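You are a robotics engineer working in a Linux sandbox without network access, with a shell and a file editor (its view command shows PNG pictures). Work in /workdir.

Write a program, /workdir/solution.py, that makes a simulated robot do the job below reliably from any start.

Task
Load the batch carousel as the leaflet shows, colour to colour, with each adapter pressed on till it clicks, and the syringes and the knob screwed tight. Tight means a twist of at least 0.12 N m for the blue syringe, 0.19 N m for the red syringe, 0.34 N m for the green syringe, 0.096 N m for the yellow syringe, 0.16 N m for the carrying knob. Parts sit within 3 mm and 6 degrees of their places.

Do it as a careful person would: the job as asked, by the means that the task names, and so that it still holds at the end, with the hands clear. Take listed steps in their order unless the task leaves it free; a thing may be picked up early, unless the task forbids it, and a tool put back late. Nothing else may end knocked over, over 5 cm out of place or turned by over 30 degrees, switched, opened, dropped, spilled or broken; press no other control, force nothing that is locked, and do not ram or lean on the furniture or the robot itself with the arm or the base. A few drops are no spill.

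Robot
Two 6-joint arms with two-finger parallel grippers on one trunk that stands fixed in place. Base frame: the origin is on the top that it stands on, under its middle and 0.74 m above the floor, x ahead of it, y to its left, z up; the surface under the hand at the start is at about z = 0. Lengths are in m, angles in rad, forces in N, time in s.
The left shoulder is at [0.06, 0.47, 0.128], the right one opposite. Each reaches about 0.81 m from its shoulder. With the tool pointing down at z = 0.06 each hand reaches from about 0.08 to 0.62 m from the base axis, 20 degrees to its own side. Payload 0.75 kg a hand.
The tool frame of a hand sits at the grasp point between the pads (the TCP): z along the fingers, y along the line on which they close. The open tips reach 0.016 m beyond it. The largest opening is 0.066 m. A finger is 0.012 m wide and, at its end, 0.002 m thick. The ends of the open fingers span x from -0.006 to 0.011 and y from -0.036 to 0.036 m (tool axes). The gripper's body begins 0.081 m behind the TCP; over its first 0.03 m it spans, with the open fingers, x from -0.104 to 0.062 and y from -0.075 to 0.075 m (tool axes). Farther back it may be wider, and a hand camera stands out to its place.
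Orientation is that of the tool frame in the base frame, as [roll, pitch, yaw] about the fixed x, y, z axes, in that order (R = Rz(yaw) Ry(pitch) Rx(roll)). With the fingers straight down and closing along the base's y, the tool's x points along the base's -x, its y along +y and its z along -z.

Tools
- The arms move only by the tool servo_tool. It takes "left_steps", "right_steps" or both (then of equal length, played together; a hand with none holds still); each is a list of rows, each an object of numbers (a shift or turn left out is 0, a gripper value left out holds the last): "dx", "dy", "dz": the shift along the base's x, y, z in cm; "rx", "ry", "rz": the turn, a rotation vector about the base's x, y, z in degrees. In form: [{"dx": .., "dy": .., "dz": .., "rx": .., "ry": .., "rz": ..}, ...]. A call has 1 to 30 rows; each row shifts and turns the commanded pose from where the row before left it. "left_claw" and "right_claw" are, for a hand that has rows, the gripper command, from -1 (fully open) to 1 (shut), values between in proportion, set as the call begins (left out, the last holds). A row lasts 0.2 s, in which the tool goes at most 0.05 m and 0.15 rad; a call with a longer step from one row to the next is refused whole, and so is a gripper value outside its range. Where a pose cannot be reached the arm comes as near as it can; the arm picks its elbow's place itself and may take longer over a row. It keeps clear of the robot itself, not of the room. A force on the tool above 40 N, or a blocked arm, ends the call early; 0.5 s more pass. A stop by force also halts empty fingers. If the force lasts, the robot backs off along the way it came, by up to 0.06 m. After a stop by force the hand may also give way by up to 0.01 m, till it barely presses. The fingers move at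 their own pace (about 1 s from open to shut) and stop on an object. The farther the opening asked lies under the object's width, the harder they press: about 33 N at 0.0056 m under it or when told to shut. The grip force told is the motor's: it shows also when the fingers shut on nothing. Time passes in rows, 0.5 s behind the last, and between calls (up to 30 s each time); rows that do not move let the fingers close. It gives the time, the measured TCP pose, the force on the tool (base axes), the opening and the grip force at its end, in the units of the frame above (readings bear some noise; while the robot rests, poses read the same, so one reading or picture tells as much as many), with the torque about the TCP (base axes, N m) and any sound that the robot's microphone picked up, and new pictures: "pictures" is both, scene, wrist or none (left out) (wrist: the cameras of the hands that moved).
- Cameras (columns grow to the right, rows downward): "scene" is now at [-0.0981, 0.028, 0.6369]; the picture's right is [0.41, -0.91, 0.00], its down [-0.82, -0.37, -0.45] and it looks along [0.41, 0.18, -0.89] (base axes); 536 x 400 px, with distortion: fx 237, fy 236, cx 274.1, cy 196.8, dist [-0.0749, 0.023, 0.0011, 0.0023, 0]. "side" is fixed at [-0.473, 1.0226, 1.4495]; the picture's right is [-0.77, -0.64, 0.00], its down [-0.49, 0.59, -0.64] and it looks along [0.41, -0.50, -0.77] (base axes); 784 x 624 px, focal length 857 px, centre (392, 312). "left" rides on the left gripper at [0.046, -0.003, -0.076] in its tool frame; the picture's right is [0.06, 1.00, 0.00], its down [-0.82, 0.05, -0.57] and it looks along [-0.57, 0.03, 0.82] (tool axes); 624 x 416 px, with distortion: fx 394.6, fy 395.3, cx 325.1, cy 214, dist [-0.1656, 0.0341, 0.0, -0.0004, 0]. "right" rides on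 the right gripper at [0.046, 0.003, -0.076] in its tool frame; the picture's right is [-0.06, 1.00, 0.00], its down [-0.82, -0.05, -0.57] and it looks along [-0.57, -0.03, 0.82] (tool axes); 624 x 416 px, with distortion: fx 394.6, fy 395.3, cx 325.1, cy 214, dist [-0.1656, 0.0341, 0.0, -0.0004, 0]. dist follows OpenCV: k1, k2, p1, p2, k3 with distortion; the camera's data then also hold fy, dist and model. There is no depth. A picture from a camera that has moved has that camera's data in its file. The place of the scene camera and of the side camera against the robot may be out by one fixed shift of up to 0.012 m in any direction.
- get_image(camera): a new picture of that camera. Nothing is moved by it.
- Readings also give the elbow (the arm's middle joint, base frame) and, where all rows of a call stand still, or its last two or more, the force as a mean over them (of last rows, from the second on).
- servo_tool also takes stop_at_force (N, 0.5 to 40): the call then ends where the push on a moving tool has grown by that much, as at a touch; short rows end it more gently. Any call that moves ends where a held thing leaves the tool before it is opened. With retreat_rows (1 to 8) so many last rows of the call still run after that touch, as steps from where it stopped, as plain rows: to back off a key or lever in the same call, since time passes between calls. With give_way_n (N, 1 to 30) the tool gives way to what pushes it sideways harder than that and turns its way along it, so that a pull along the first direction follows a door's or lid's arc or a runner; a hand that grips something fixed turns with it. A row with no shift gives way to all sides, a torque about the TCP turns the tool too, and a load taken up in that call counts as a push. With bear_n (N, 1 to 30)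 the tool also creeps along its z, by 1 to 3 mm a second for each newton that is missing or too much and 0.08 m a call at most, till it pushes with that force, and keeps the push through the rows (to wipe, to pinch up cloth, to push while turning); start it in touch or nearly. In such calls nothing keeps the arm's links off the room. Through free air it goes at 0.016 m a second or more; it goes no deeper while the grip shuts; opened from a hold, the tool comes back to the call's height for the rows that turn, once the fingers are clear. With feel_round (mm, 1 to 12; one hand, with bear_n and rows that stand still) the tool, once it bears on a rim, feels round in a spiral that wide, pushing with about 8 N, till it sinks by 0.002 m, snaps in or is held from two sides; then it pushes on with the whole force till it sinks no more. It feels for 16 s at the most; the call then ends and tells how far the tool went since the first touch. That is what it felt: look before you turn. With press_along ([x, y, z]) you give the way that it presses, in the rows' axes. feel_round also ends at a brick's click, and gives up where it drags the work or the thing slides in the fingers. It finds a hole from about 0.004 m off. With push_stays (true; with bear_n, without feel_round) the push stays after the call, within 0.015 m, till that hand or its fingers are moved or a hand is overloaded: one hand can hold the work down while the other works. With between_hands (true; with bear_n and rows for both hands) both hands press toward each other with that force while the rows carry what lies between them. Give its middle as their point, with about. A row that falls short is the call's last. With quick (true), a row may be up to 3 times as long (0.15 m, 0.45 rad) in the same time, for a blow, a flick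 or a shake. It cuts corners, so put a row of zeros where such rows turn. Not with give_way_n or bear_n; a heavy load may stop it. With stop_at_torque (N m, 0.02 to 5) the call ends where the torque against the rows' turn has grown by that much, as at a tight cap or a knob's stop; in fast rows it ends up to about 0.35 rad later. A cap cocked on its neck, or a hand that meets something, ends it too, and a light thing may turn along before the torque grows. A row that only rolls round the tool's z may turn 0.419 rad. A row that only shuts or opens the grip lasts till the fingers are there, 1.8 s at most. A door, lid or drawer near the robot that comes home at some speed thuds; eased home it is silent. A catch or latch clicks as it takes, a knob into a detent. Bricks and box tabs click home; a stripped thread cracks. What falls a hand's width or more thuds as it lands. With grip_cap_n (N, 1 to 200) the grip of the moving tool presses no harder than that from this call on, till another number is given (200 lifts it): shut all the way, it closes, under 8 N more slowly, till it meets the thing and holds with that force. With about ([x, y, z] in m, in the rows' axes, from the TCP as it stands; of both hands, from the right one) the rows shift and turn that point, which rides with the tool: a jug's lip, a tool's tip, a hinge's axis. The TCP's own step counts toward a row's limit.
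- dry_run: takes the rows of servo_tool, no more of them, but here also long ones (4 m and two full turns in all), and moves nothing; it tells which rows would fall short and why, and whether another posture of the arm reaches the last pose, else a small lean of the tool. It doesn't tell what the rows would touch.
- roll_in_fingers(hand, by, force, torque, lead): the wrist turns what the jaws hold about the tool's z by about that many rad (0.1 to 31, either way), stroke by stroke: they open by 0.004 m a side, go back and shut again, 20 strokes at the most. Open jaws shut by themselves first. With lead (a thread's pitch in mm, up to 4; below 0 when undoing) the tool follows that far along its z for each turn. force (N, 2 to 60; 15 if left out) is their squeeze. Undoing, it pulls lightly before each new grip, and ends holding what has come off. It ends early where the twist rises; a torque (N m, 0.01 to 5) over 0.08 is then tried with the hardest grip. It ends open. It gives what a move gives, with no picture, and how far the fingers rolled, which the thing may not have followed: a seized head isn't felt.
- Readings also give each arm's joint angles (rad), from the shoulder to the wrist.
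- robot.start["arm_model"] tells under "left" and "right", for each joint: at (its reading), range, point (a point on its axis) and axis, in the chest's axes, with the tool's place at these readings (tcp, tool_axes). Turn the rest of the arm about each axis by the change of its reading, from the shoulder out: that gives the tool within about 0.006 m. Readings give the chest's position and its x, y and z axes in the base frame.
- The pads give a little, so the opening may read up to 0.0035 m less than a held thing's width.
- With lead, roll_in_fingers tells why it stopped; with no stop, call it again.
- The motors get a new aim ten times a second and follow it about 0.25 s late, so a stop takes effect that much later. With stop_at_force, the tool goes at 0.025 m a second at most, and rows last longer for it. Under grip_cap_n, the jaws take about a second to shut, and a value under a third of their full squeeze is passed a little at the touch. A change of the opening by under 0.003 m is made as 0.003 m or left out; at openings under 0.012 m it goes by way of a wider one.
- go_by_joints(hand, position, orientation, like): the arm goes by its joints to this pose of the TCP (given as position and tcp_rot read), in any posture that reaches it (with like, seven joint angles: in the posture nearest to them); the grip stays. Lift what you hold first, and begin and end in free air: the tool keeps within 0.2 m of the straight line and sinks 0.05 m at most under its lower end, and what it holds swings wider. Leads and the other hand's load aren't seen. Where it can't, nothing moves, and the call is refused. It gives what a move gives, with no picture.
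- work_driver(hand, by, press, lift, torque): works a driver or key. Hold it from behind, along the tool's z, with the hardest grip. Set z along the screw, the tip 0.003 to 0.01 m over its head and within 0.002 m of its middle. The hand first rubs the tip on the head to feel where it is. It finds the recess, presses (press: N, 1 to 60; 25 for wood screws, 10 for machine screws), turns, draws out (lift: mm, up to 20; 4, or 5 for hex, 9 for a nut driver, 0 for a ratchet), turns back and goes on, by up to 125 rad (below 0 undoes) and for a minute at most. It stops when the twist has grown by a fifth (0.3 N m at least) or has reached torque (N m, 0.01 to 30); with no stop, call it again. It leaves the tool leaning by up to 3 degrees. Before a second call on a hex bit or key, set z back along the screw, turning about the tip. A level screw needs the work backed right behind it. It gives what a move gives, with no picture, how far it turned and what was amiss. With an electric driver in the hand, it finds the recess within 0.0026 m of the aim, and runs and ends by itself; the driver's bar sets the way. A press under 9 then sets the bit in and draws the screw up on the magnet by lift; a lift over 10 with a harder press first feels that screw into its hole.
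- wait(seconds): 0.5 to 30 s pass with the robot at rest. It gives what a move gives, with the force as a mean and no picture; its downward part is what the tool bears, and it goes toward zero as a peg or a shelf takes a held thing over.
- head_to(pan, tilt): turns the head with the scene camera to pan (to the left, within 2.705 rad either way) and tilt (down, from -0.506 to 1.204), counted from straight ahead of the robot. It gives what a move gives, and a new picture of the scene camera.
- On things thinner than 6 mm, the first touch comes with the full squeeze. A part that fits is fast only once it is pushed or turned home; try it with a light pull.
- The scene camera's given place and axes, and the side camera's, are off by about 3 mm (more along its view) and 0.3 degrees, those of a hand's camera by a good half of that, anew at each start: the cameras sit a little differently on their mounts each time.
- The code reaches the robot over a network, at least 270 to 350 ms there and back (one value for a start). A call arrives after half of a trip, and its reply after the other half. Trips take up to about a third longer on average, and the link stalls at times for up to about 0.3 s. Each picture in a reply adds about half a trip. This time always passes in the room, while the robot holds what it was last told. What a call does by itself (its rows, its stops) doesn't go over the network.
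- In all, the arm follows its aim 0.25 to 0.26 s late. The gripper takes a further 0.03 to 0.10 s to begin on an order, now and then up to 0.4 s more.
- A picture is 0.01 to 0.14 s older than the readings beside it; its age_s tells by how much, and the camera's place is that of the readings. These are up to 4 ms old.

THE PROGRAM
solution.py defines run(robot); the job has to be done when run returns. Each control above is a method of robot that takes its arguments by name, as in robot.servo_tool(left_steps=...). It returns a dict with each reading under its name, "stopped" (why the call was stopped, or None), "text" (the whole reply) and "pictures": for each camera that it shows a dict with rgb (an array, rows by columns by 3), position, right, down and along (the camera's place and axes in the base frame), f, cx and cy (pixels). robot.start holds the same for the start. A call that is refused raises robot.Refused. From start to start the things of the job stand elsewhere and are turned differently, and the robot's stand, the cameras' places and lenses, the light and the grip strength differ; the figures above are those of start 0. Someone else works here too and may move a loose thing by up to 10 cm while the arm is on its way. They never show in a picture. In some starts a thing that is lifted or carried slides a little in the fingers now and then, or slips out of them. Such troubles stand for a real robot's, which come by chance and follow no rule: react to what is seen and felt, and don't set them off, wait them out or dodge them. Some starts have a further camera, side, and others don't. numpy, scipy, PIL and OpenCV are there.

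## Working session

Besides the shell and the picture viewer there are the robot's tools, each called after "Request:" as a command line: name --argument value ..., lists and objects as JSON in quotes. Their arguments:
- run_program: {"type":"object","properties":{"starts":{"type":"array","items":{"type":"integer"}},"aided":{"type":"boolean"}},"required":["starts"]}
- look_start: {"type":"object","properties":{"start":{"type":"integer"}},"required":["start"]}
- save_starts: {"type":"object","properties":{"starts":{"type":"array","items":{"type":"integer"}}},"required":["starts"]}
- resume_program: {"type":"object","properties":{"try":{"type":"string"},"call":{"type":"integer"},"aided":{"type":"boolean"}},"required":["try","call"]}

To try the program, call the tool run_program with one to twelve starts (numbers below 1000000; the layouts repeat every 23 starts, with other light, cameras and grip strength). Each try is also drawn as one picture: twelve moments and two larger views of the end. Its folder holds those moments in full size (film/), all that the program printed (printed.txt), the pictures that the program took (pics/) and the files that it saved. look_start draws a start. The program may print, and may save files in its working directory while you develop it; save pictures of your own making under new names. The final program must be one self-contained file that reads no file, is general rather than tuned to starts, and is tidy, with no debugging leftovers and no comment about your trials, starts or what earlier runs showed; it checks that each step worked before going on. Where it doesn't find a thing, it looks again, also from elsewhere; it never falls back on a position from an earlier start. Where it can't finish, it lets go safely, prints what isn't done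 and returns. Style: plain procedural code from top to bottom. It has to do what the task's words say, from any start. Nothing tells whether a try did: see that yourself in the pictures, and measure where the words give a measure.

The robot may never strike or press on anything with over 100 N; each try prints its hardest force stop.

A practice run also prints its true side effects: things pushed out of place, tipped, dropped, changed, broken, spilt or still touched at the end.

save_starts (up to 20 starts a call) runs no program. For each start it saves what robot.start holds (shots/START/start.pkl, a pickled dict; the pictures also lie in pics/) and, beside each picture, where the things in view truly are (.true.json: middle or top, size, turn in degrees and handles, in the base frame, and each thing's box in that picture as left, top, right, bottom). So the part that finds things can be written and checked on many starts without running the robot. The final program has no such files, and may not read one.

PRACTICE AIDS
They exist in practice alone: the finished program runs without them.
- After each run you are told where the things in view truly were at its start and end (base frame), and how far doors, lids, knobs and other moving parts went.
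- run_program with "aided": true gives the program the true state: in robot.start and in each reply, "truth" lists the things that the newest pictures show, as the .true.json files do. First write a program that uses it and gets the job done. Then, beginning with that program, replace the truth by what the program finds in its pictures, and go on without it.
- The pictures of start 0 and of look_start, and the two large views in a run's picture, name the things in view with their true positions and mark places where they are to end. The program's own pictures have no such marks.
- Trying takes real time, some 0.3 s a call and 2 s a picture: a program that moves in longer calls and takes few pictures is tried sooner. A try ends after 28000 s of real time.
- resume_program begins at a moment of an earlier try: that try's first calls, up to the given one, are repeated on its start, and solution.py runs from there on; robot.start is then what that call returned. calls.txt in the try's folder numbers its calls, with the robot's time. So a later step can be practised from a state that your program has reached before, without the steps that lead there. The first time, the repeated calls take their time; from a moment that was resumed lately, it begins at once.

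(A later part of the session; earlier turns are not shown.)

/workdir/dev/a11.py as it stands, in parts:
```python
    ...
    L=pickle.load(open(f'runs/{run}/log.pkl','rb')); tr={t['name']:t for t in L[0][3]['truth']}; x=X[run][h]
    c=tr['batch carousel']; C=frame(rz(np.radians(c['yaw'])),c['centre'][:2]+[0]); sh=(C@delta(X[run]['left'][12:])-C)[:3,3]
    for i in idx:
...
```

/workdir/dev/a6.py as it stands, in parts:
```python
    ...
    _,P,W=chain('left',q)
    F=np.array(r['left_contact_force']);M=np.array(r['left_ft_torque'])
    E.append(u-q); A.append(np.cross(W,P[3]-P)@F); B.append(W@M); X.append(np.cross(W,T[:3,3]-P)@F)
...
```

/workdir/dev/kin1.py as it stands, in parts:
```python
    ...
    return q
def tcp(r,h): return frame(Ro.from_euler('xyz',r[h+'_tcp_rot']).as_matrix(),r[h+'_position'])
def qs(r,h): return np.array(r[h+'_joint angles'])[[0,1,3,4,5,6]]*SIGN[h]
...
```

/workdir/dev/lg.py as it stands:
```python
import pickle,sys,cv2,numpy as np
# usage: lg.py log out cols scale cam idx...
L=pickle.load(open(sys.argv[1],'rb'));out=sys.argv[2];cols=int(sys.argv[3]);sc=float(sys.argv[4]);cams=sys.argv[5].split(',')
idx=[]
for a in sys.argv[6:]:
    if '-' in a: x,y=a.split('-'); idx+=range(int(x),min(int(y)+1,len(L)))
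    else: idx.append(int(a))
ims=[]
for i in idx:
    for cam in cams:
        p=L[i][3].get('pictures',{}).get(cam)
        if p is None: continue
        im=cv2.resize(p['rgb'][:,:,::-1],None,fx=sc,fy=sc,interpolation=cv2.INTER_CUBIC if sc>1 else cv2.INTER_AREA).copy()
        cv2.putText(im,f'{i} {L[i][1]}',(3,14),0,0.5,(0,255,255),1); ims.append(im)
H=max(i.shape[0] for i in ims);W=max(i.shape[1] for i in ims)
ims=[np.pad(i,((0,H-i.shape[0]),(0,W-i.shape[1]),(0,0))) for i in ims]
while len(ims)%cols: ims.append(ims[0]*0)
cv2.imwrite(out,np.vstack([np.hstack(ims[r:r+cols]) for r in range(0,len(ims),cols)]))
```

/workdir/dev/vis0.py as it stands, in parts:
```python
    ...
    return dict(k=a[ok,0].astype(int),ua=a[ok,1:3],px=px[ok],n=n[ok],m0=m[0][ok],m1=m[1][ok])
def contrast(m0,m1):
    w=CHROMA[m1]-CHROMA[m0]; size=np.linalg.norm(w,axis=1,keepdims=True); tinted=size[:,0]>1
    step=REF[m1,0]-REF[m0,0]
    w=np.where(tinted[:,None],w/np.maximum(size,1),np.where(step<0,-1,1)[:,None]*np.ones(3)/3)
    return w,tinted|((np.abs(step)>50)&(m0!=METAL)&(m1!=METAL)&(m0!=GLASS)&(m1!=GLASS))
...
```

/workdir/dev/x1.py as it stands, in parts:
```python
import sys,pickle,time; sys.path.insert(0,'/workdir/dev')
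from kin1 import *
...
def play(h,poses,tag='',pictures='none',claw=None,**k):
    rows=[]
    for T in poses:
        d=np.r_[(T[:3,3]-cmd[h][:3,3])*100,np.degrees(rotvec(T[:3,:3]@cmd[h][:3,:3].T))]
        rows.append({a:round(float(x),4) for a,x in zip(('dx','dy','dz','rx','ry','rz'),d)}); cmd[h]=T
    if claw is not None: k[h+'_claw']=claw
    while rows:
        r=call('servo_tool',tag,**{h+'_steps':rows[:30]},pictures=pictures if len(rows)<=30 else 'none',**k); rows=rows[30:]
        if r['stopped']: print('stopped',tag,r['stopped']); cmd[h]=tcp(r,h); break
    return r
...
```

View /workdir/v/m.png

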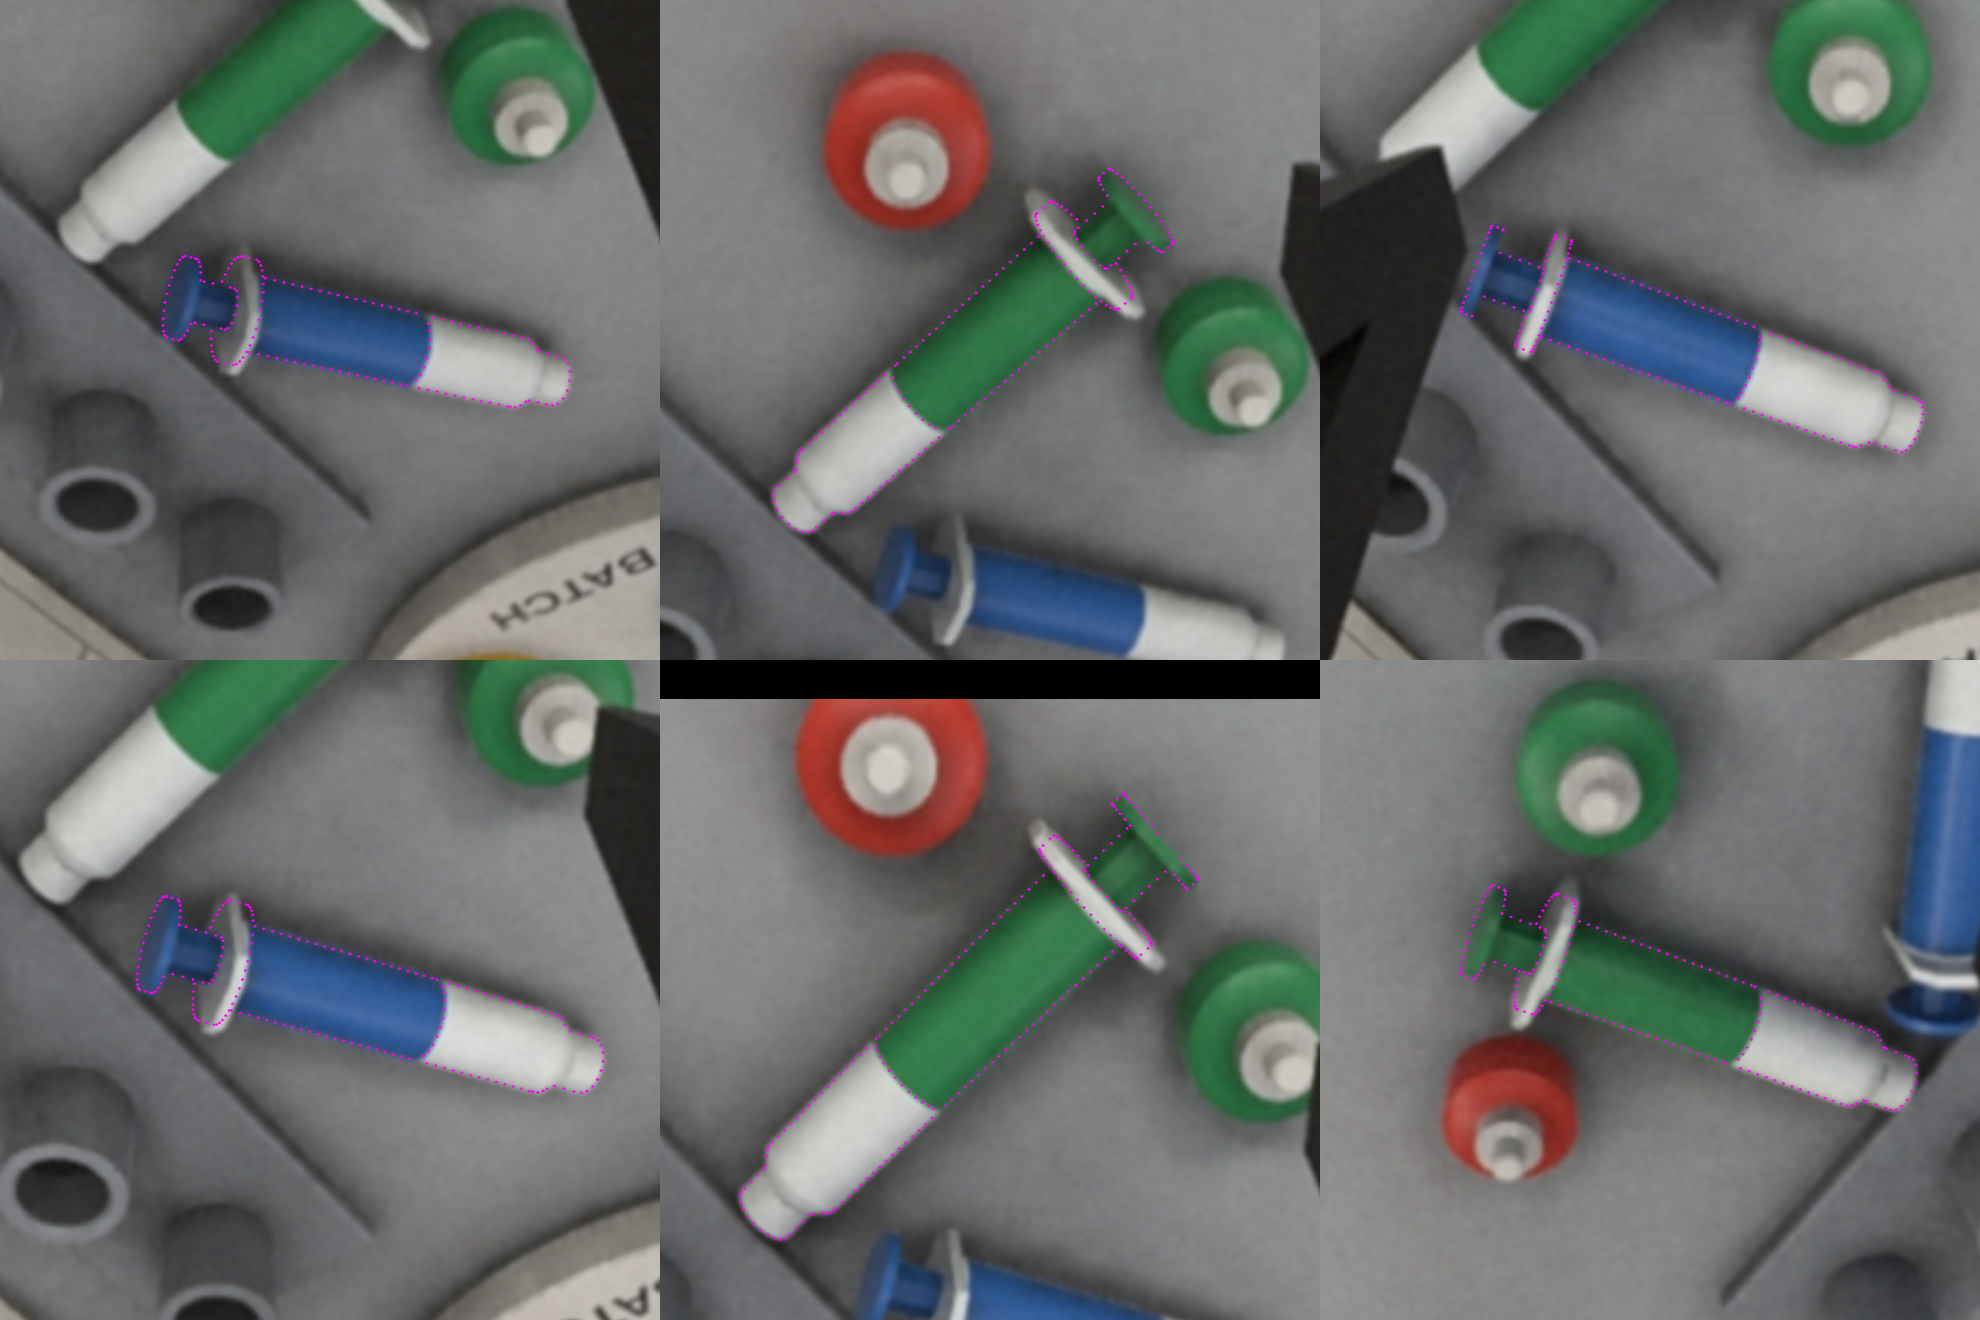

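```bash
mkdir -p /workdir/src; cd /workdir/src; cat > p1_base.py <<'E'
import cv2
import numpy as np
from scipy.optimize import least_squares
from scipy.spatial.transform import Rotation

# ---------------------------------------------------------------- poses

UP = np.array([0.0, 0.0, 1.0])


def frame(R=None, p=(0, 0, 0)):
    T = np.eye(4)
    if R is not None:
        T[:3, :3] = R
    T[:3, 3] = p
    return T


def rot(w):
    return cv2.Rodrigues(np.array(w, float))[0]


def rotvec(R):
    return Rotation.from_matrix(R).as_rotvec()


def rot_y(a):
    c, s = np.cos(a), np.sin(a)
    return np.array([[c, 0, s], [0, 1, 0], [-s, 0, c]])


def rot_z(a):
    c, s = np.cos(a), np.sin(a)
    return np.array([[c, -s, 0], [s, c, 0], [0, 0, 1]])


def inv(T):
    return frame(T[:3, :3].T, -T[:3, :3].T @ T[:3, 3])


def apply(T, points):
    return np.asarray(points, float) @ T[:3, :3].T + T[:3, 3]


def length(v):
    return np.linalg.norm(v, axis=-1)


def unit(v):
    v = np.asarray(v, float)
    return v / np.maximum(length(v), 1e-12)[..., None]


def small(x):
    """The pose of a shift and a rotation vector."""
    return frame(rot(x[3:6]), x[:3])


def six(T):
    return np.r_[T[:3, 3], rotvec(T[:3, :3])]


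def moved(T, shift):
    return frame(T[:3, :3], T[:3, 3] + shift)


def raised(T, height):
    return moved(T, UP * height)


def swing(a, b):
    """The least rotation that takes direction a to direction b."""
    axis = np.cross(a, b)
    if length(axis) < 1e-9 and np.dot(a, b) < 0:
        return rot(np.pi * unit(np.cross(a, [0.6, 0.48, 0.64])))
    return rot(unit(axis) * np.arctan2(length(axis), np.dot(a, b)))


def heading(v):
    return np.arctan2(v[1], v[0])


def level(angle):
    return np.array([np.cos(angle), np.sin(angle), 0.0])


def wrap(angle):
    return (angle + np.pi) % (2 * np.pi) - np.pi


def pointing(yaw, pitch=0.0):
    """Tool axes with the fingers down, then swung out toward the heading yaw by pitch."""
    return rot_z(yaw) @ rot_y(-pitch) @ np.diag([-1.0, 1.0, -1.0])


E
cat > p2_models.py <<'E'
# ---------------------------------------------------------------- shapes of the parts

RED, GREEN, BLUE, YELLOW, TABLE, WHITE, METAL, GLASS, BLACK = range(9)
COLOURS = {"yellow": YELLOW, "green": GREEN, "red": RED, "blue": BLUE}
PAINT = np.array([[200, 45, 40], [35, 140, 75], [40, 95, 180], [225, 170, 35], [150] * 3,
                  [220] * 3, [160] * 3, [120] * 3, [40] * 3], float)
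TINT = PAINT - PAINT.mean(1, keepdims=True)
RING_ANGLE = {"green": 45, "red": 135, "blue": 225, "yellow": 315}
RING_CIRCLE, PLATE_TOP = 0.0663, 0.016


def solid(*corners):
    """A body of revolution: corners of its profile as (radius, height) in mm, each with the material that follows."""
    a = np.array(corners, float)
    return {"profile": a[:, :2] / 1000, "material": a[:-1, 2].astype(int)}


def shape_of(kind, c=BLACK):
    if kind == "cup":
        return solid((0, 0, c), (19.5, 0, c), (21, 1.5, c), (21, 23.5, c), (17.5, 23.5, c), (15.9, 22, c),
                     (15.9, 3, c), (0, 3, c))
    if kind == "vial":
        return solid((0, 0, GLASS), (15, 0, GLASS), (15, 3.4, c), (15, 32, GLASS), (15, 37, GLASS), (8, 44, GLASS),
                     (8, 50, METAL), (10, 50, METAL), (10, 57, METAL), (4.3, 57, GLASS), (0, 57, GLASS))
    if kind == "adapter":
        return solid((0, 0, c), (14.25, 0, c), (14.25, 13.5, c), (7, 15.6, WHITE), (7, 21.4, WHITE),
                     (3.2, 21.4, WHITE), (3.2, 29, WHITE), (0, 29, WHITE))
    if kind == "syringe":
        return solid((0, 0, WHITE), (6.05, 0, WHITE), (6.05, 7.5, WHITE), (8.5, 10.8, WHITE), (8.5, 39.8, c),
                     (8.5, 82.4, WHITE), (10.5, 82.4, WHITE), (10.5, 85.4, WHITE), (4.5, 85.4, c), (4.5, 95.7, c),
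                     (9.2, 95.7, c), (9.2, 98, c), (0, 98, c))
    return solid((0, 0, METAL), (9, 0, METAL), (9, 16, METAL), (6.5, 19, METAL), (6.5, 50, BLACK), (12, 50, BLACK),
                 (14, 52, BLACK), (14, 68, BLACK), (0, 68, BLACK))


def ring_place(colour):
    return RING_CIRCLE * level(np.radians(RING_ANGLE[colour])) + UP * PLATE_TOP


CAROUSEL = [(solid((0, 0, METAL), (100, 0, METAL), (100, 15.4, WHITE), (99.4, 16, WHITE), (0, 16, WHITE)), frame()),
            (solid((12, 16, METAL), (12, 32, METAL), (4, 32, METAL), (4, 48, METAL), (0, 48, METAL)), frame())]
CAROUSEL += [(solid((27.8, 0, c), (27.8, 7.5, c), (22.9, 7.5, c), (21.9, 6.5, c), (21.9, 0, c)),
              frame(None, ring_place(colour))) for colour, c in COLOURS.items()]


E
cat > p3_vision.py <<'E'
# ---------------------------------------------------------------- pictures and outline fitting

def make_view(picture, in_hand):
    """A white-balanced picture with its lens data and each pixel's distance from the fingers."""
    rgb = picture["rgb"].astype(np.float32)
    some = rgb[::3, ::3].reshape(-1, 3)
    bright = some.mean(1)
    grey = (bright > 80) & (some.max(1) < 245) & (np.ptp(some, axis=1) < 0.3 * bright)
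    cast = np.median(some[grey] / bright[grey, None], axis=0) if grey.sum() > 200 else np.ones(3)
    image = cv2.GaussianBlur(rgb / cast.astype(np.float32), (0, 0), 0.7)
    dark = (image.max(2) < 75).astype(np.uint8)
    labels = cv2.connectedComponents(cv2.morphologyEx(dark, cv2.MORPH_OPEN, np.ones((3, 3))))[1]
    fingers = np.unique(np.r_[labels[-1], labels[200:, 0], labels[200:, -1]])
    open_sight = ~np.isin(labels, fingers[fingers > 0] if in_hand else [])
    u, _, v = np.linalg.svd(np.column_stack([picture["right"], picture["down"], picture["along"]]))
    return {"image": image, "free": cv2.distanceTransform(open_sight.astype(np.uint8), cv2.DIST_L2, 3),
            "f": np.array([picture["f"], picture.get("fy", picture["f"])]),
            "centre": np.array([picture["cx"], picture["cy"]]) - 0.5,
            "dist": np.array(picture.get("dist", np.zeros(5)), float), "told": frame(u @ v, picture["position"])}


def project(view, points):
    """Pixels of points given in the camera's frame."""
    x = points[..., :2] / np.maximum(points[..., 2:], 1e-3)
    k1, k2, p1, p2, k3 = view["dist"]
    r2 = np.minimum((x ** 2).sum(-1, keepdims=True), 2.5)
    a, b = x[..., :1], x[..., 1:]
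    skew = np.concatenate([2 * p1 * a * b + p2 * (r2 + 2 * a * a), p1 * (r2 + 2 * b * b) + 2 * p2 * a * b], -1)
    return (x * (1 + r2 * (k1 + r2 * (k2 + r2 * k3))) + skew) * view["f"] + view["centre"]


def rays(view, pixels):
    """Lines of sight of pixels in the camera's frame."""
    pixels = np.asarray(pixels, float)
    x = (pixels - view["centre"]) / view["f"]
    one = np.ones(pixels.shape[:-1] + (1,))
    for _ in range(10):
        x = x + (pixels - project(view, np.concatenate([x, one], -1))) / view["f"]
    return np.concatenate([x, one], -1)


def sample(image, pixels):
    grid = pixels.astype(np.float32).reshape(-1, pixels.shape[-2], 2)
    values = cv2.remap(image, grid, None, cv2.INTER_LINEAR, borderMode=cv2.BORDER_REPLICATE)
    return values.reshape(pixels.shape[:-1] + image.shape[2:])


def cast_rays(sights, bodies):
    """Depth and material that lines of sight meet among (solid, pose in the camera's frame) bodies."""
    depth, material = np.full(len(sights), np.inf), np.full(len(sights), TABLE)
    for body, T in bodies:
        eye, d, profile = -T[:3, :3].T @ T[:3, 3], sights @ T[:3, :3], body["profile"]
        middle = (profile[:, 1].max() + profile[:, 1].min()) / 2
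        away = eye - UP * middle
        size = (profile[:, 0] ** 2 + (profile[:, 1] - middle) ** 2).max()
        near = np.nonzero(away @ away - (d @ away) ** 2 / (d * d).sum(1) < size * 1.01)[0]
        if not len(near):
            continue
        d = d[near]
        (r0, z0), (r1, z1) = profile[:-1].T, profile[1:].T
        flat = np.abs(z1 - z0) < 1e-7
        slope = (r1 - r0) / np.where(flat, 1, z1 - z0)
        r, dr = r0 + slope * (eye[2] - z0), slope * d[:, 2:]
        a = (d[:, :2] ** 2).sum(1, keepdims=True) - dr * dr
        b = (d[:, :2] @ eye[:2])[:, None] - r * dr
        with np.errstate(all="ignore"):
            root = np.sqrt(b * b - a * (eye[:2] @ eye[:2] - r * r))
            t = np.stack([(-b - root) / a, (-b + root) / a])
            z = eye[2] + t * d[:, 2:]
            wall = np.where((t > 0) & (z >= np.minimum(z0, z1)) & (z <= np.maximum(z0, z1)), t, np.inf).min(0)
            t = (z0 - eye[2]) / d[:, 2:]
            r = np.hypot(eye[0] + t * d[:, :1], eye[1] + t * d[:, 1:2])
            face = np.where((t > 0) & (r >= np.minimum(r0, r1)) & (r <= np.maximum(r0, r1)), t, np.inf)
        t = np.where(flat, face, wall)
        first, t = t.argmin(1), t.min(1)
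        closer = t < depth[near]
        depth[near[closer]], material[near[closer]] = t[closer], body["material"][first[closer]]
    return depth, material


def outline(view, body, T, gap):
    """Points on a body's rims and side contours, gap pixels apart, with their tangents (its own frame)."""
    profile, eye, out = body["profile"], -T[:3, :3].T @ T[:3, 3], []
    for i, (r, z) in enumerate(profile):
        density = view["f"][0] / max(length(eye - UP * z), 0.03) / gap
        if r > 0:
            a = np.linspace(0, 2 * np.pi, int(np.clip(2 * np.pi * r * density, 12, 160)), endpoint=False)
            out.append(np.column_stack([r * np.cos(a), r * np.sin(a), a * 0 + z, -np.sin(a), np.cos(a), a * 0]))
        dr, dz = profile[min(i + 1, len(profile) - 1)] - profile[i]
        if abs(dz) < 1e-6:
            continue
        cosine = (dz * r - dr * (z - eye[2])) / (dz * max(length(eye[:2]), 1e-6))
        if abs(cosine) < 1:
            count = max(1, int(np.hypot(dr, dz) * density))
            share = (np.arange(count)[:, None] + 0.5) / count
            for a in heading(eye) + np.arccos(cosine) * np.array([1, -1]):
                step = dr * level(a) + dz * UP
                out.append(np.hstack([r * level(a) + z * UP + share * step, share * 0 + unit(step)]))
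    return np.vstack(out)


def edges(view, bodies, use, gap=3.0):
    """Where the first `use` bodies should show a border between two materials."""
    lines = [outline(view, body, T, gap) for body, T in bodies[:use]]
    owner = np.repeat(np.arange(len(lines)), [len(line) for line in lines])
    own = np.vstack(lines)[:, :3]
    points = np.vstack([apply(T, line[:, :3]) for line, (_, T) in zip(lines, bodies)])
    ahead = points + 1e-4 * np.vstack([line[:, 3:] @ T[:3, :3].T for line, (_, T) in zip(lines, bodies)])
    pixels = project(view, points)
    keep = (points[:, 2] > 0.02) & (pixels > 3).all(1) & (pixels < np.array(view["free"].shape[::-1]) - 4).all(1)
    owner, own, points, ahead, pixels = owner[keep], own[keep], points[keep], ahead[keep], pixels[keep]
    normal = unit((project(view, ahead) - pixels)[:, ::-1] * [1, -1])
    sights = points / points[:, 2:]
    across = unit(np.cross(ahead / ahead[:, 2:] - sights, UP)) / view["f"][0]
    depth, material = cast_rays(np.vstack([sights + k * across for k in (-0.05, 0.05, -2.5, 2.5)]), bodies)
    depth, material = depth.reshape(4, -1), material.reshape(4, -1)
    look = np.where(material[:2].min(0) < TABLE, np.minimum(material, TABLE), material)
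    keep = (depth[:2].min(0) > points[:, 2] - 0.003) & (look[0] != look[1]) & (look[:2] == look[2:]).all(0)
    before, after = material[0, keep], material[1, keep]
    tinted = np.minimum(before, after) < TABLE
    step = PAINT[after, 0] - PAINT[before, 0]
    matt = ~np.isin(before, (METAL, GLASS)) & ~np.isin(after, (METAL, GLASS))
    return {"owner": owner[keep], "own": own[keep], "pixels": pixels[keep], "normal": normal[keep], "tinted": tinted,
            "contrast": np.where(tinted[:, None], unit(TINT[after] - TINT[before]), np.sign(step)[:, None] / 3),
            "signed": tinted | matt | (np.maximum(before, after) == BLACK)}


def find_edges(view, edge, reach):
    """The picture's nearest matching border along each edge normal, with a weight."""
    s = np.arange(-reach - 1.5, reach + 1.6, 0.5)
    pixels = edge["pixels"][:, None] + s[None, :, None] * edge["normal"][:, None]
    values = (sample(view["image"], pixels) * edge["contrast"][:, None]).sum(2)
    rise, s = (values[:, 4:] - values[:, :-4]) / 2, s[2:-2]
    rise = np.where(edge["signed"][:, None], rise, np.abs(rise))
    peak = (rise[:, 1:-1] >= rise[:, :-2]) & (rise[:, 1:-1] > rise[:, 2:]) & (sample(view["free"], pixels)[:, 3:-3] > 4)
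    score = np.where(peak, rise[:, 1:-1], 0) * np.exp(-0.5 * (s[1:-1] / (0.8 * reach)) ** 2)
    j, i = score.argmax(1) + 1, np.arange(len(score))
    a, b, c = rise[i, j - 1], rise[i, j], rise[i, j + 1]
    offset = s[j] + 0.5 * np.clip(0.5 * (a - c) / np.minimum(a - 2 * b + c, -1e-6), -1, 1)
    return edge["pixels"] + offset[:, None] * edge["normal"], np.where(score.max(1) > 3, np.minimum(b / 12, 1), 0)


def fit_outline(view, scene, spread, use, reaches=(10, 6, 3, 2), start=None):
    """Fits the numbers x of scene(x), a list of bodies, to the picture; spread tells how far from 0 they may lie.

    Gives x, the share of the outline that matches, and the number of outline points in sight."""
    spread = np.array(spread, float)
    x = np.zeros(len(spread)) if start is None else np.array(start, float)
    for reach in reaches:
        edge = edges(view, scene(x), use)
        if len(edge["owner"]) < 8:
            return x, 0.0, 0
        found, weight = find_edges(view, edge, reach)

        def misses(numbers):
            poses = np.array([T for _, T in scene(numbers)[:use]])[edge["owner"]]
            points = np.einsum("nij,nj->ni", poses[:, :3, :3], edge["own"]) + poses[:, :3, 3]
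            return ((project(view, points) - found) * edge["normal"]).sum(1)

        miss = misses(x)
        slopes = np.column_stack([misses(x + d) - miss for d in np.diag(spread / 1000)]) * 1000
        step = np.zeros(len(x))
        for k in range(6):
            w = weight / (1 + ((miss + slopes @ step) / max(0.6, reach / 3 * 0.8 ** k)) ** 2) ** 2
            step = -np.linalg.solve(slopes.T @ (slopes * w[:, None]) + np.eye(len(x)),
                                    slopes.T @ (w * miss) + x / spread)
        x = x + step * spread
    in_sight = sample(view["free"], edge["pixels"]) > 4
    matches = (np.abs(miss + slopes @ step) < 1.2) & (weight > 0) & in_sight
    return x, matches.sum() / max(in_sight.sum(), 1), in_sight.sum()


def best_turn(view, bodies, use, reach):
    """The small turn of the camera's frame that lays an outline best on the picture, sought over reach pixels."""
    edge = edges(view, bodies, use, gap=7)
    if len(edge["owner"]) < 8:
        return frame()
    best = np.zeros(2)
    for step, span in ((3, reach), (1, 3)):
        steps = np.arange(-span, span + 1, step)
        shifts = np.stack(np.meshgrid(steps, steps), -1).reshape(-1, 2) + best
        pixels, half = edge["pixels"] + shifts[:, None], (step / 2 + 1) * edge["normal"]
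        rise = ((sample(view["image"], pixels + half) - sample(view["image"], pixels - half)) * edge["contrast"]).sum(2)
        rise = np.clip(np.where(edge["signed"], rise, 0.3 * np.abs(rise)), -40, 40)
        best = shifts[(rise * (sample(view["free"], pixels) > 3)).sum(1).argmax()]
    middle = edge["pixels"].mean(0)
    return frame(swing(rays(view, middle), rays(view, middle + best)))


def placed(T, bodies):
    return [(body, T @ pose) for body, pose in bodies]


def carousel_in_view(view, guess, reach):
    """The carousel's pose in the camera's frame, from a rough guess, and how well it fits."""
    for span in (reach, 12):
        guess = best_turn(view, placed(guess, CAROUSEL), len(CAROUSEL), span) @ guess
    x, quality, _ = fit_outline(view, lambda x: placed(guess @ small(x), CAROUSEL), [0.01] * 3 + [0.06] * 3,
                                len(CAROUSEL), (16, 12, 8, 5, 3, 2))
    return guess @ small(x), quality


E
cat > p4_arm.py <<'E'
# ---------------------------------------------------------------- the arms

SHOULDER = {"left": np.array([0.06, 0.47, 0.128]), "right": np.array([0.06, -0.47, 0.128])}
UPPER_ARM, FOREARM, HAND, CRANK = np.hypot(0.3, 0.06), 0.3, 0.1997, np.arctan2(0.06, 0.3)
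JOINT_LOW = np.array([-2.9, -1.7, 0.42, -2.6, 0.2, -3.0])
JOINT_HIGH = np.array([2.9, 1.17, 2.95, 2.6, 2.1, 3.0])
JOINT_PLAY = np.array([4.5, 8.5, 8.5, 4.0, 4.0, 4.5]) / 1000
OPENING = 0.066
LENS = np.array([0.046, 0.0, -0.076])

state = {}


def chain(hand, q):
    """The tool's pose at joint angles q, with a point on each joint's axis and the axes."""
    turret = rot_z(q[0])
    forearm = turret @ rot_y(q[1] + q[2])
    elbow = SHOULDER[hand] + UPPER_ARM * (turret @ rot_y(q[1] + CRANK))[:, 2]
    wrist = elbow + FOREARM * forearm[:, 2]
    rolled = forearm @ rot_z(q[3])
    R = rolled @ rot_y(q[4]) @ rot_z(q[5])
    return (frame(R, wrist + HAND * R[:, 2]), np.array([SHOULDER[hand], SHOULDER[hand], elbow, wrist, wrist, wrist]),
            np.array([UP, turret[:, 1], turret[:, 1], forearm[:, 2], rolled[:, 1], R[:, 2]]))


def forward(hand, q):
    return chain(hand, q)[0]


def backward(hand, T):
    """Joint angles for a tool pose, elbow up; the arm is stretched where the pose is out of reach."""
    wrist = T[:3, 3] - HAND * T[:3, 2] - SHOULDER[hand]
    lean = np.arccos(wrist[2] / length(wrist))
    d = np.clip(length(wrist), 0.02, UPPER_ARM + FOREARM - 1e-6)
    shoulder = lean - np.arccos((UPPER_ARM ** 2 + d * d - FOREARM ** 2) / (2 * UPPER_ARM * d)) - CRANK
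    forearm = lean + np.arccos((FOREARM ** 2 + d * d - UPPER_ARM ** 2) / (2 * FOREARM * d))
    M = (rot_z(heading(wrist)) @ rot_y(forearm)).T @ T[:3, :3]
    return np.array([heading(wrist), shoulder, forearm - shoulder, np.arctan2(M[1, 2], M[0, 2]),
                     np.arccos(np.clip(M[2, 2], -1, 1)), np.arctan2(M[2, 1], -M[2, 0])])


def told_pose(hand):
    reading = state["reading"]
    return frame(Rotation.from_euler("xyz", reading[hand + "_tcp_rot"]).as_matrix(), reading[hand + "_position"])


def joints(hand):
    return backward(hand, told_pose(hand))


def true_pose(hand, q, errors=None):
    """The tool's real pose at read joint angles. Errors: six joint offsets, the base's shift, the camera's seat."""
    errors = state["errors"][hand] if errors is None else errors
    return moved(forward(hand, q + errors[:6]), errors[6:9])


def tool(hand):
    return true_pose(hand, joints(hand))


def joints_for(hand, T):
    errors = state["errors"][hand]
    q = backward(hand, moved(T, -errors[6:9])) - errors[:6]
    q[5] = wrap(q[5])
    return q


def in_range(q):
    return bool((q >= JOINT_LOW).all() and (q <= JOINT_HIGH).all())


def width(hand):
    return state["reading"][hand + "_width"]


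def ask(control, **arguments):
    state["reading"] = getattr(state["robot"], control)(**arguments)
    return state["reading"]


def play(hand, path, **options):
    """Shifts the arm's command along a list of joint angles; gives why it was stopped, if it was."""
    poses = [forward(hand, q) for q in path]
    rows = []
    for a, b in zip(poses, poses[1:]):
        step = np.r_[(b[:3, 3] - a[:3, 3]) * 100, np.degrees(rotvec(b[:3, :3] @ a[:3, :3].T))]
        parts = int(max(length(step[:3]) / 4.9, length(step[3:]) / 8.5)) + 1
        rows += [dict(zip(("dx", "dy", "dz", "rx", "ry", "rz"), (step / parts).round(4).tolist()))] * parts
    pictures = options.pop("pictures", "none")
    while rows:
        batch, rows = rows[:30], rows[30:]
        reply = ask("servo_tool", **{hand + "_steps": batch}, pictures="none" if rows else pictures, **options)
        if reply["stopped"]:
            return reply["stopped"]
    return None


def paced(hand, way, speed):
    """A dense list of joint angles thinned to one a row, easing in and out."""
    poses = [forward(hand, q) for q in way]
    cost = [max(length(b[:3, 3] - a[:3, 3]) / (0.2 * speed), length(rotvec(b[:3, :3] @ a[:3, :3].T)) / 0.135, 1e-6)
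            for a, b in zip(poses, poses[1:])]
    passed = np.r_[0, np.cumsum(cost)]
    count = int(passed[-1]) + (3 if passed[-1] > 1 else 1)
    rates = np.minimum(np.minimum(np.arange(count) + 1, count - np.arange(count)) / 3, 1)
    marks = np.r_[0, np.cumsum(rates)] / rates.sum() * passed[-1]
    return np.column_stack([np.interp(marks, passed, column) for column in np.transpose(way)])


def follow(hand, way, speed=0.2, **options):
    """Moves along joint angles, leading each joint by its friction play and easing the lead off at the end."""
    path = paced(hand, way, speed)
    moving = np.ptp(path, axis=0) > 0.0009
    lead = np.sign(np.diff(path, axis=0)) * JOINT_PLAY * moving
    path[:, ~moving] = path[0, ~moving]
    return play(hand, [path[0], *(path[1:] + lead), path[-1] + lead[-1], path[-1] + lead[-1], path[-1]], **options)


def joint_line(a, b):
    return np.linspace(a, b, int(np.abs(b - a).max() / 0.08) + 2)


def straight_line(hand, a, b):
    """Joint angles that take the tool straight from joint angles a to b."""
    A, B = forward(hand, a), forward(hand, b)
    turn = rotvec(B[:3, :3] @ A[:3, :3].T)
    count = int(max(length(B[:3, 3] - A[:3, 3]) / 0.01, length(turn) / 0.08)) + 2
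    return np.unwrap([backward(hand, frame(rot(turn * s) @ A[:3, :3], A[:3, 3] + s * (B[:3, 3] - A[:3, 3])))
                      for s in np.linspace(0, 1, count)], axis=0)


def off_by(hand, T):
    """How far the tool is from a pose, in m; a degree counts as much as a millimetre."""
    miss = six(inv(tool(hand)) @ T)
    return max(length(miss[:3]), length(miss[3:]) * 0.057)


def go_straight(hand, T, speed=0.1, within=None, **options):
    """Moves straight to a pose; with `within`, corrects till the tool is that near."""
    for _ in range(5):
        stopped = follow(hand, straight_line(hand, joints(hand), joints_for(hand, T)), speed, **options)
        if stopped or within is None or off_by(hand, T) < within:
            break
    return stopped


def set_fingers(hand, opening, **options):
    claw = float(np.clip(1 - 2 * opening / OPENING, -1, 1))
    return ask("servo_tool", **{hand + "_steps": [{}], hand + "_claw": claw}, pictures="none", **options)


def camera_pose(hand, view, errors=None):
    errors = state["errors"][hand] if errors is None else errors
    return true_pose(hand, view["joints"], errors) @ small(errors[9:]) @ view["mount"]


def snap(hand):
    """A new picture of a hand's camera, with the camera's real pose in the tool's frame and in the room."""
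    picture = ask("get_image", camera=hand)["pictures"][hand]
    view = make_view(picture, True)
    view["joints"], view["mount"] = joints(hand), inv(told_pose(hand)) @ view["told"]
    view["pose"] = camera_pose(hand, view)
    view["in_tool"] = small(state["errors"][hand][9:]) @ view["mount"]
    return view


def looking_at(point, R, distance):
    """The tool pose with axes R that shows a point between the fingers, that far from the camera."""
    return frame(R, point - R @ (LENS + distance * unit([-0.33, 0, 0.94])))


E
cat > ../dev/dbg.py <<'E'
import pickle,os,time,json,numpy as np,cv2
np.set_printoptions(precision=2,suppress=True,linewidth=200)
class Spy:
    def __init__(s,robot):
        s.r=robot; s.start=robot.start; s.Refused=robot.Refused; s.n=0; s.f=open('log.pkl','wb'); s.tag=''; s.keep('start',{},robot.start)
    def keep(s,name,k,r):
        r=dict(r)
        if r.get('pictures'): r['pictures']={c:dict(p,rgb=cv2.imencode('.png',p['rgb'],[cv2.IMWRITE_PNG_COMPRESSION,1])[1]) for c,p in r['pictures'].items()}
        pickle.dump((name,s.tag,k,r),s.f); s.f.flush()
    def __getattr__(s,name):
        def f(**k):
            r=getattr(s.r,name)(**k); s.n+=1; s.keep(name,k,r); return r
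        return f
def load(path):
    L=[]; f=open(path if path.endswith('.pkl') else path+'/log.pkl','rb')
    while True:
        try: L.append(pickle.load(f))
        except Exception: break
    return L
def pic(r,c):
    p=r['pictures'][c]; return dict(p,rgb=cv2.imdecode(p['rgb'],1)) if p['rgb'].ndim<3 else p
def show(x): return np.r_[x[:3]*1000,np.degrees(x[3:])]
E
cat > ../dev/lib.py <<'E'
import sys,glob; sys.path.insert(0,'/workdir/dev')
from dbg import *
for _f in sorted(glob.glob('/workdir/src/p[1-9]*.py')): exec(compile(open(_f).read(),_f,'exec'))
def draw(view,bodies,use=None,sc=2,im=None,col=(255,0,255)):
    if im is None: im=cv2.resize(np.clip(view['image'],0,255).astype(np.uint8)[:,:,::-1],None,fx=sc,fy=sc,interpolation=cv2.INTER_CUBIC).copy()
    if bodies:
        for p in edges(view,bodies,use or len(bodies))['pixels']:
            cv2.circle(im,(int(((p[0]+.5)*sc-.5)*16),int(((p[1]+.5)*sc-.5)*16)),12,col,-1,cv2.LINE_AA,4)
    return im
def view_of(r,h,errors=None):
    state['reading']=r; v=make_view(pic(r,h),h!='scene')
    if h=='scene': return v
    v['joints'],v['mount']=joints(h),inv(told_pose(h))@v['told']
    if errors is not None: v['pose']=camera_pose(h,v,errors); v['in_tool']=small(errors[9:])@v['mount']
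    return v
E
cd /workdir; sed -i 's/^L=pickle.load(open(sys.argv\[1\],.rb.));/sys.path.insert(0,"dev"); from dbg import load,pic\nL=load(sys.argv[1]);/; s/        if p is None: continue/        if p is None: continue\n        p=pic(L[i][3],cam)/' dev/lg.py
cat > dev/e1.py <<'E'
from lib import *
def begin(robot):
    state.update(robot=Spy(robot),reading=robot.start,errors={h:np.zeros(15) for h in SHOULDER})
def tag(t): state['robot'].tag=t
def goj(h,T,**k): return follow(h,joint_line(joints(h),joints_for(h,T)),**k)
def az(h,p): return heading(np.array(p)-SHOULDER[h])
def calib_left(C):
    h='left'; c=C[:3,3]+UP*.024; a=az(h,c); D=[]
    goj(h,frame(pointing(a),[c[0],c[1],.25]))
    for yaw,pitch,d in ((0,0,.28),(0,-25,.22),(90,-25,.25),(90,20,.25),(0,20,.25),(-90,20,.25),(-90,-25,.25)):
        goj(h,looking_at(c,pointing(a+np.radians(yaw),np.radians(pitch)),d)); tag('cal'); v=snap(h)
        T,q=carousel_in_view(v,inv(v['pose'])@C,60)
        if q>.7: D.append(({k:v[k] for k in('joints','mount')},T))
    sig=np.r_[1e-6,.008,.008,.05,.05,.05,1e-6,1e-6,.003,[.002]*3,[.003]*3,.02,.02,1e-6,1e-6,1e-6,.05]
    def res(x,pr=True):
        y=x*sig; R=np.array([six(v['mount']@inv(camera_pose(h,v,y[:15]))@C@small(y[15:])@inv(T)@inv(v['mount'])) for v,T in D])
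        return np.r_[(R/([.0004]*3+[.002]*3)).ravel(),x] if pr else R
    s=least_squares(res,np.zeros(21)); y=s.x*sig; state['errors'][h]=y[:15]; state['C']=C@small(y[15:])
    print('cal',len(D),show(np.sqrt((res(s.x,False)**2).mean(0))),np.degrees(y[:6]),y[6:9]*1000,show(y[9:15]))
def locate(h,body,P,others=(),reach=30,name=''):
    tag('locate '+name); v=snap(h); Wi=inv(v['pose']); T=best_turn(v,[(body,Wi@P)],1,reach)@Wi@P
    p=(v['pose']@T)[:3,3]; o=v['pose'][:3,3]; p=o+(p-o)*(P[2,3]-o[2])/(p[2]-o[2]); P1=frame(P[:3,:3],p)
    x,q,n=fit_outline(v,lambda x:[(body,Wi@moved(P1,x))]+placed(Wi,others),[.005,.005,.0003],1,(8,5,3,2))
    print('locate',name,(moved(P1,x)[:3,3]*1000),round(q,2),n); return moved(P1,x)
def in_hand(h,body,G,name=''):
    tag('held '+name); v=snap(h); Ci=inv(v['in_tool']); m=frame(None,inv(G)[:3,3])
    f=lambda x:small(x)@G
    x,q,n=fit_outline(v,lambda x:[(body,Ci@f(x))],[.003,.003,.003,.02,.05,1e-5],1,(20,12,8,5,3,2))
    print('held',name,show(x),round(q,2),n,'width',width(h)); cv2.imwrite(f'held_{state["robot"].n}.png',draw(v,[(body,Ci@f(x))])); return f(x)
def report(h,T,name):
    r=state['reading']; A=tool(h); print(name,state['robot'].n,'err',show(np.r_[A[:3,3]-T[:3,3],rotvec(A[:3,:3]@T[:3,:3].T)]),'F',r[h+'_contact_force'],'w',width(h),r['stopped'])
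def keep(): pickle.dump({k:v for k,v in state.items() if k not in('robot','reading')},open(f'state_{state["robot"].n}.pkl','wb')); print('STATE',state['robot'].n)
def restore(p): state.update(pickle.load(open(p,'rb')))
def truth(names):
    r=ask('get_image',camera='scene')
    for t in r['truth']:
        if any(n in t['name'] for n in names): print('   truth',t['name'],t['centre'],t['yaw'],t['tilt'])
E
cat > solution.py <<'E'
import sys; sys.path.insert(0,'/workdir/dev')
from e1 import *
def run(robot):
    begin(robot); h='left'
    tr={t['name']:t for t in robot.start['truth']}; c=tr['batch carousel']
    goj('right',frame(pointing(0),[.3,-.4,.25]))
    calib_left(frame(rot_z(np.radians(c['yaw'])),c['centre'][:2]+[0])); C=state['C']; keep()
    col='green'; ring=apply(C,ring_place(col))
    for kind,name,gz,seat,over in (('cup',' vial cup',.026,0,.0075),('vial',' vial',.040,.003,.021),('adapter',' vial adapter',.018,.003+.057-.011,.011)):
        body=shape_of(kind,COLOURS[col]); P=frame(None,tr[col+name]['centre'][:2]+[0]); R=pointing(az(h,P[:3,3]))
        goj(h,frame(R,P[:3,3]+UP*.16)); go_straight(h,frame(R,P[:3,3]+UP*.10))
        P=locate(h,body,P,reach=60,name=kind); T=frame(R,P[:3,3]+UP*gz)
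        go_straight(h,raised(T,.04),within=.001); report(h,raised(T,.04),'pre'); P=locate(h,body,P,name=kind); T=frame(R,P[:3,3]+UP*gz)
        go_straight(h,T,within=.001); report(h,T,'at'); G=inv(tool(h))@P
        set_fingers(h,0); report(h,T,'shut'); go_straight(h,raised(T,.13)); G=in_hand(h,body,G,kind)
        R=pointing(az(h,ring)); R=swing(R@G[:3,2],UP)@R; T=frame(R,ring+UP*seat-R@G[:3,3])
        goj(h,frame(R,[*T[:2,3],.17])); go_straight(h,raised(T,over+.008),within=.0008); report(h,raised(T,over+.008),'over'); tag('over'); snap(h); keep()
        go_straight(h,raised(T,-.002),speed=.03); report(h,T,'down'); tag('down'); snap(h)
        if kind=='adapter':
            keep()
            for F in (6,12,18,24,30):
                r=ask('servo_tool',left_steps=[{}]*12,bear_n=F,pictures='none'); report(h,T,f'bear{F}'); print(r['text'][:600].replace('\n',' | '))
                if 'click' in r['text']: break
            tag('pressed'); snap(h); keep(); go_straight(h,tool(h)); report(h,T,'relax')
        set_fingers(h,.066); go_straight(h,raised(T,.05)); tag('after'); snap(h); go_straight(h,frame(R,[*T[:2,3],.17])); truth([col+name]); keep()
    T=frame(pointing(0),[.3,.4,.25])
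    r=ask('go_by_joints',hand='left',position=[.3,.4,.25],orientation=[np.pi,0,np.pi]); print(r['text'][:400])
E
python3 -c "
import sys; sys.path.insert(0,'dev')
from e1 import *
L=pickle.load(open('runs/006_start17/log.pkl','rb')); r=L[2][3]; v=view_of(r,'left',np.zeros(15)); c=L[0][3]['truth'][0]
C=frame(rot_z(np.radians(c['yaw'])),c['centre'][:2]+[0]); t=time.time(); print(carousel_in_view(v,inv(v['pose'])@C,60)[1],time.time()-t)
r=pickle.load(open('runs/005_start2/log.pkl','rb')); print({n for n,_,_,_ in r})
"
```

```text
0.9464566929133859 0.10255956649780273
{'wait', 'start', 'servo_tool'}
```

Request:
run_program --starts '[17]' --aided true

```text
start 17: the program crashed; ended at 9 s after 4 calls; force stops 0; side effects: none; picture: runs/007_start17/film.png
truly, at the start (base frame, m): batch carousel middle [0.362, 0.224, 0.024], turned -1.0 degrees; blue vial cup middle [0.302, 0.377, 0.012], turned 177.0 degrees; blue vial middle [0.208, 0.292, 0.029], turned -136.0 degrees; red vial cup middle [0.311, 0.444, 0.012], turned -176.0 degrees; red vial middle [0.399, 0.378, 0.029], turned -111.0 degrees; green vial cup middle [0.107, 0.296, 0.012], turned 111.0 degrees; green vial middle [0.367, 0.479, 0.029], turned 105.0 degrees; yellow vial cup middle [0.193, 0.216, 0.012], turned -76.0 degrees; yellow vial middle [0.237, 0.366, 0.029], turned -150.0 degrees; blue vial adapter middle [0.579, -0.101, 0.015], turned 72.0 degrees; blue syringe middle [0.358, 0.036, 0.012], turned 123.0 degrees; red vial adapter middle [0.327, -0.076, 0.015], turned -158.0 degrees; red syringe middle [0.148, -0.041, 0.009], turned -47.0 degrees; green vial adapter middle [0.302, -0.002, 0.015], turned 68.0 degrees; green syringe middle [0.348, -0.033, 0.009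], turned -81.0 degrees; yellow vial adapter middle [0.176, 0.098, 0.015], turned 169.0 degrees
truly, at the end (base frame, m): batch carousel middle [0.362, 0.224, 0.024], turned -1.0 degrees; blue vial cup middle [0.302, 0.377, 0.012], turned 177.0 degrees; blue vial middle [0.208, 0.292, 0.029], turned -136.0 degrees; red vial cup middle [0.311, 0.444, 0.012], turned -176.0 degrees; red vial middle [0.399, 0.378, 0.029], turned -111.0 degrees; green vial cup middle [0.107, 0.296, 0.012], turned 111.0 degrees; green vial middle [0.367, 0.479, 0.029], turned 105.0 degrees; yellow vial cup middle [0.193, 0.216, 0.012], turned -76.0 degrees; yellow vial middle [0.237, 0.366, 0.029], turned -150.0 degrees; blue vial adapter middle [0.579, -0.101, 0.015], turned 72.0 degrees; blue syringe middle [0.358, 0.036, 0.012], turned 123.0 degrees; red vial adapter middle [0.327, -0.076, 0.015], turned -158.0 degrees; red syringe middle [0.148, -0.041, 0.009], turned -47.0 degrees; green vial adapter middle [0.302, -0.002, 0.015], turned 68.0 degrees; green syringe middle [0.348, -0.033, 0.009], turned -81.0 degrees; yellow vial adapter middle [0.176, 0.098, 0.015], turned 169.0 degrees
Traceback (most recent call last):
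  File "solution.py", line 7, in run
    calib_left(frame(rot_z(np.radians(c['yaw'])),c['centre'][:2]+[0])); C=state['C']; keep()
    ~~~~~~~~~~^^^^^^^^^^^^^^^^^^^^^^^^^^^^^^^^^^^^^^^^^^^^^^^^^^^^^^^^
  File "/workdir/dev/e1.py", line 11, in calib_left
    goj(h,looking_at(c,pointing(a+np.radians(yaw),np.radians(pitch)),d)); tag('cal'); v=snap(h)
                                                                                        ~~~~^^^
  File "/workdir/src/p4_arm.py", line 161, in snap
    view["joints"], view["mount"] = joints(hand), inv(told_pose(hand)) @ view["told"]
                                    ~~~~~~^^^^^^
  File "/workdir/src/p4_arm.py", line 48, in joints
    return backward(hand, told_pose(hand))
                          ~~~~~~~~~^^^^^^
  File "/workdir/src/p4_arm.py", line 44, in told_pose
    return frame(Rotation.from_euler("xyz", reading[hand + "_tcp_rot"]).as_matrix(), reading[hand + "_position"])
                                            ~~~~~~~^^^^^^^^^^^^^^^^^^^
KeyError: 'left_tcp_rot'
```

```bash
cd /workdir; python3 - <<'E'
import re
s=open('src/p4_arm.py').read()
s=s.replace('''def joints(hand):
    return backward(hand, told_pose(hand))
''','''def joints(hand):
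    return state["joints"][hand].copy()
''')
s=s.replace('''    state["reading"] = getattr(state["robot"], control)(**arguments)
    return state["reading"]
''','''    """Calls a control of the robot and keeps its readings."""
    reply = getattr(state["robot"], control)(**arguments)
    if "left_position" in reply:
        note_readings(reply)
    return reply


def note_readings(reply):
    state["reading"] = reply
    state["joints"] = {hand: backward(hand, told_pose(hand)) for hand in SHOULDER}
''')
s=s.replace('''    view["joints"], view["mount"] = joints(hand), inv(told_pose(hand)) @ view["told"]
''','''    view["mount"] = state["mount"][hand]
    view["joints"] = state["joints"][hand] = backward(hand, view["told"] @ inv(view["mount"]))
''')
open('src/p4_arm.py','w').write(s)
s=open('dev/e1.py').read()
s=s.replace("errors={h:np.zeros(15) for h in SHOULDER})\n","errors={h:np.zeros(15) for h in SHOULDER}); note_readings(robot.start) if 'left_position' in robot.start else ask('wait',seconds=.5)\n    if 'left' in robot.start.get('pictures',{}) and 'right' in robot.start['pictures']: state['mount']={h:inv(told_pose(h))@make_view(robot.start['pictures'][h],True)['told'] for h in SHOULDER}\n")
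s=s.replace("if k not in('robot','reading')","if k not in('robot','reading','joints')")
open('dev/e1.py','w').write(s)
s=open('dev/lib.py').read()
s=s[:s.index('def view_of')]+'''def mounts(L):
    note_readings(L[0][3]); state['mount']={h:inv(told_pose(h))@make_view(pic(L[0][3],h),True)['told'] for h in SHOULDER}
def view_of(r,h,errors=None):
    v=make_view(pic(r,h),h!='scene')
    if h=='scene': return v
    v['mount']=state['mount'][h]; v['joints']=backward(h,v['told']@inv(v['mount']))
    if errors is not None: v['pose']=camera_pose(h,v,errors); v['in_tool']=small(errors[9:])@v['mount']
    return v
'''
open('dev/lib.py','w').write(s)
E
python3 -c "
import sys; sys.path.insert(0,'dev')
from lib import *
L=load('runs/007_start17'); r=L[-1][3]; print(r.keys(), r['text']); print({k:v for k,v in r['pictures']['left'].items() if k!='rgb'})
for s in (0,1,2,5):
  r=pickle.load(open(f'shots/{s}/start.pkl','rb')); mounts([(0,0,0,r)]); print(show(six(state['mount']['left'])),show(six(state['mount']['right'])))
"
```

```text
dict_keys(['stopped', 'text', 'taken', 'truth', 'pictures']) taken
{'position': array([0.29, 0.28, 0.29]), 'right': array([0.58, 0.81, 0.  ]), 'down': array([ 0.67, -0.48,  0.57]), 'along': array([ 0.46, -0.33, -0.82]), 'f': 394.6, 'cx': 325.1, 'cy': 214.0, 'fy': 395.3, 'dist': array([-0.17,  0.03,  0.  , -0.  ,  0.  ]), 'model': 'radial', 'age_s': 0.021}
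[ 46.11  -2.25 -75.46 -28.15 -26.38  83.63] [ 46.53   2.43 -76.52 -26.94 -28.5   90.13]
[ 46.03  -3.03 -75.6  -28.14 -26.37  83.52] [ 46.93   2.69 -76.64 -27.01 -28.53  90.02]
[ 46.36  -3.21 -75.55 -28.01 -26.5   83.63] [ 46.38   3.1  -76.96 -26.84 -28.61  90.23]
[ 45.9   -2.17 -75.37 -28.1  -26.53  83.61] [ 46.67   2.51 -76.89 -26.88 -28.68  90.21]
```

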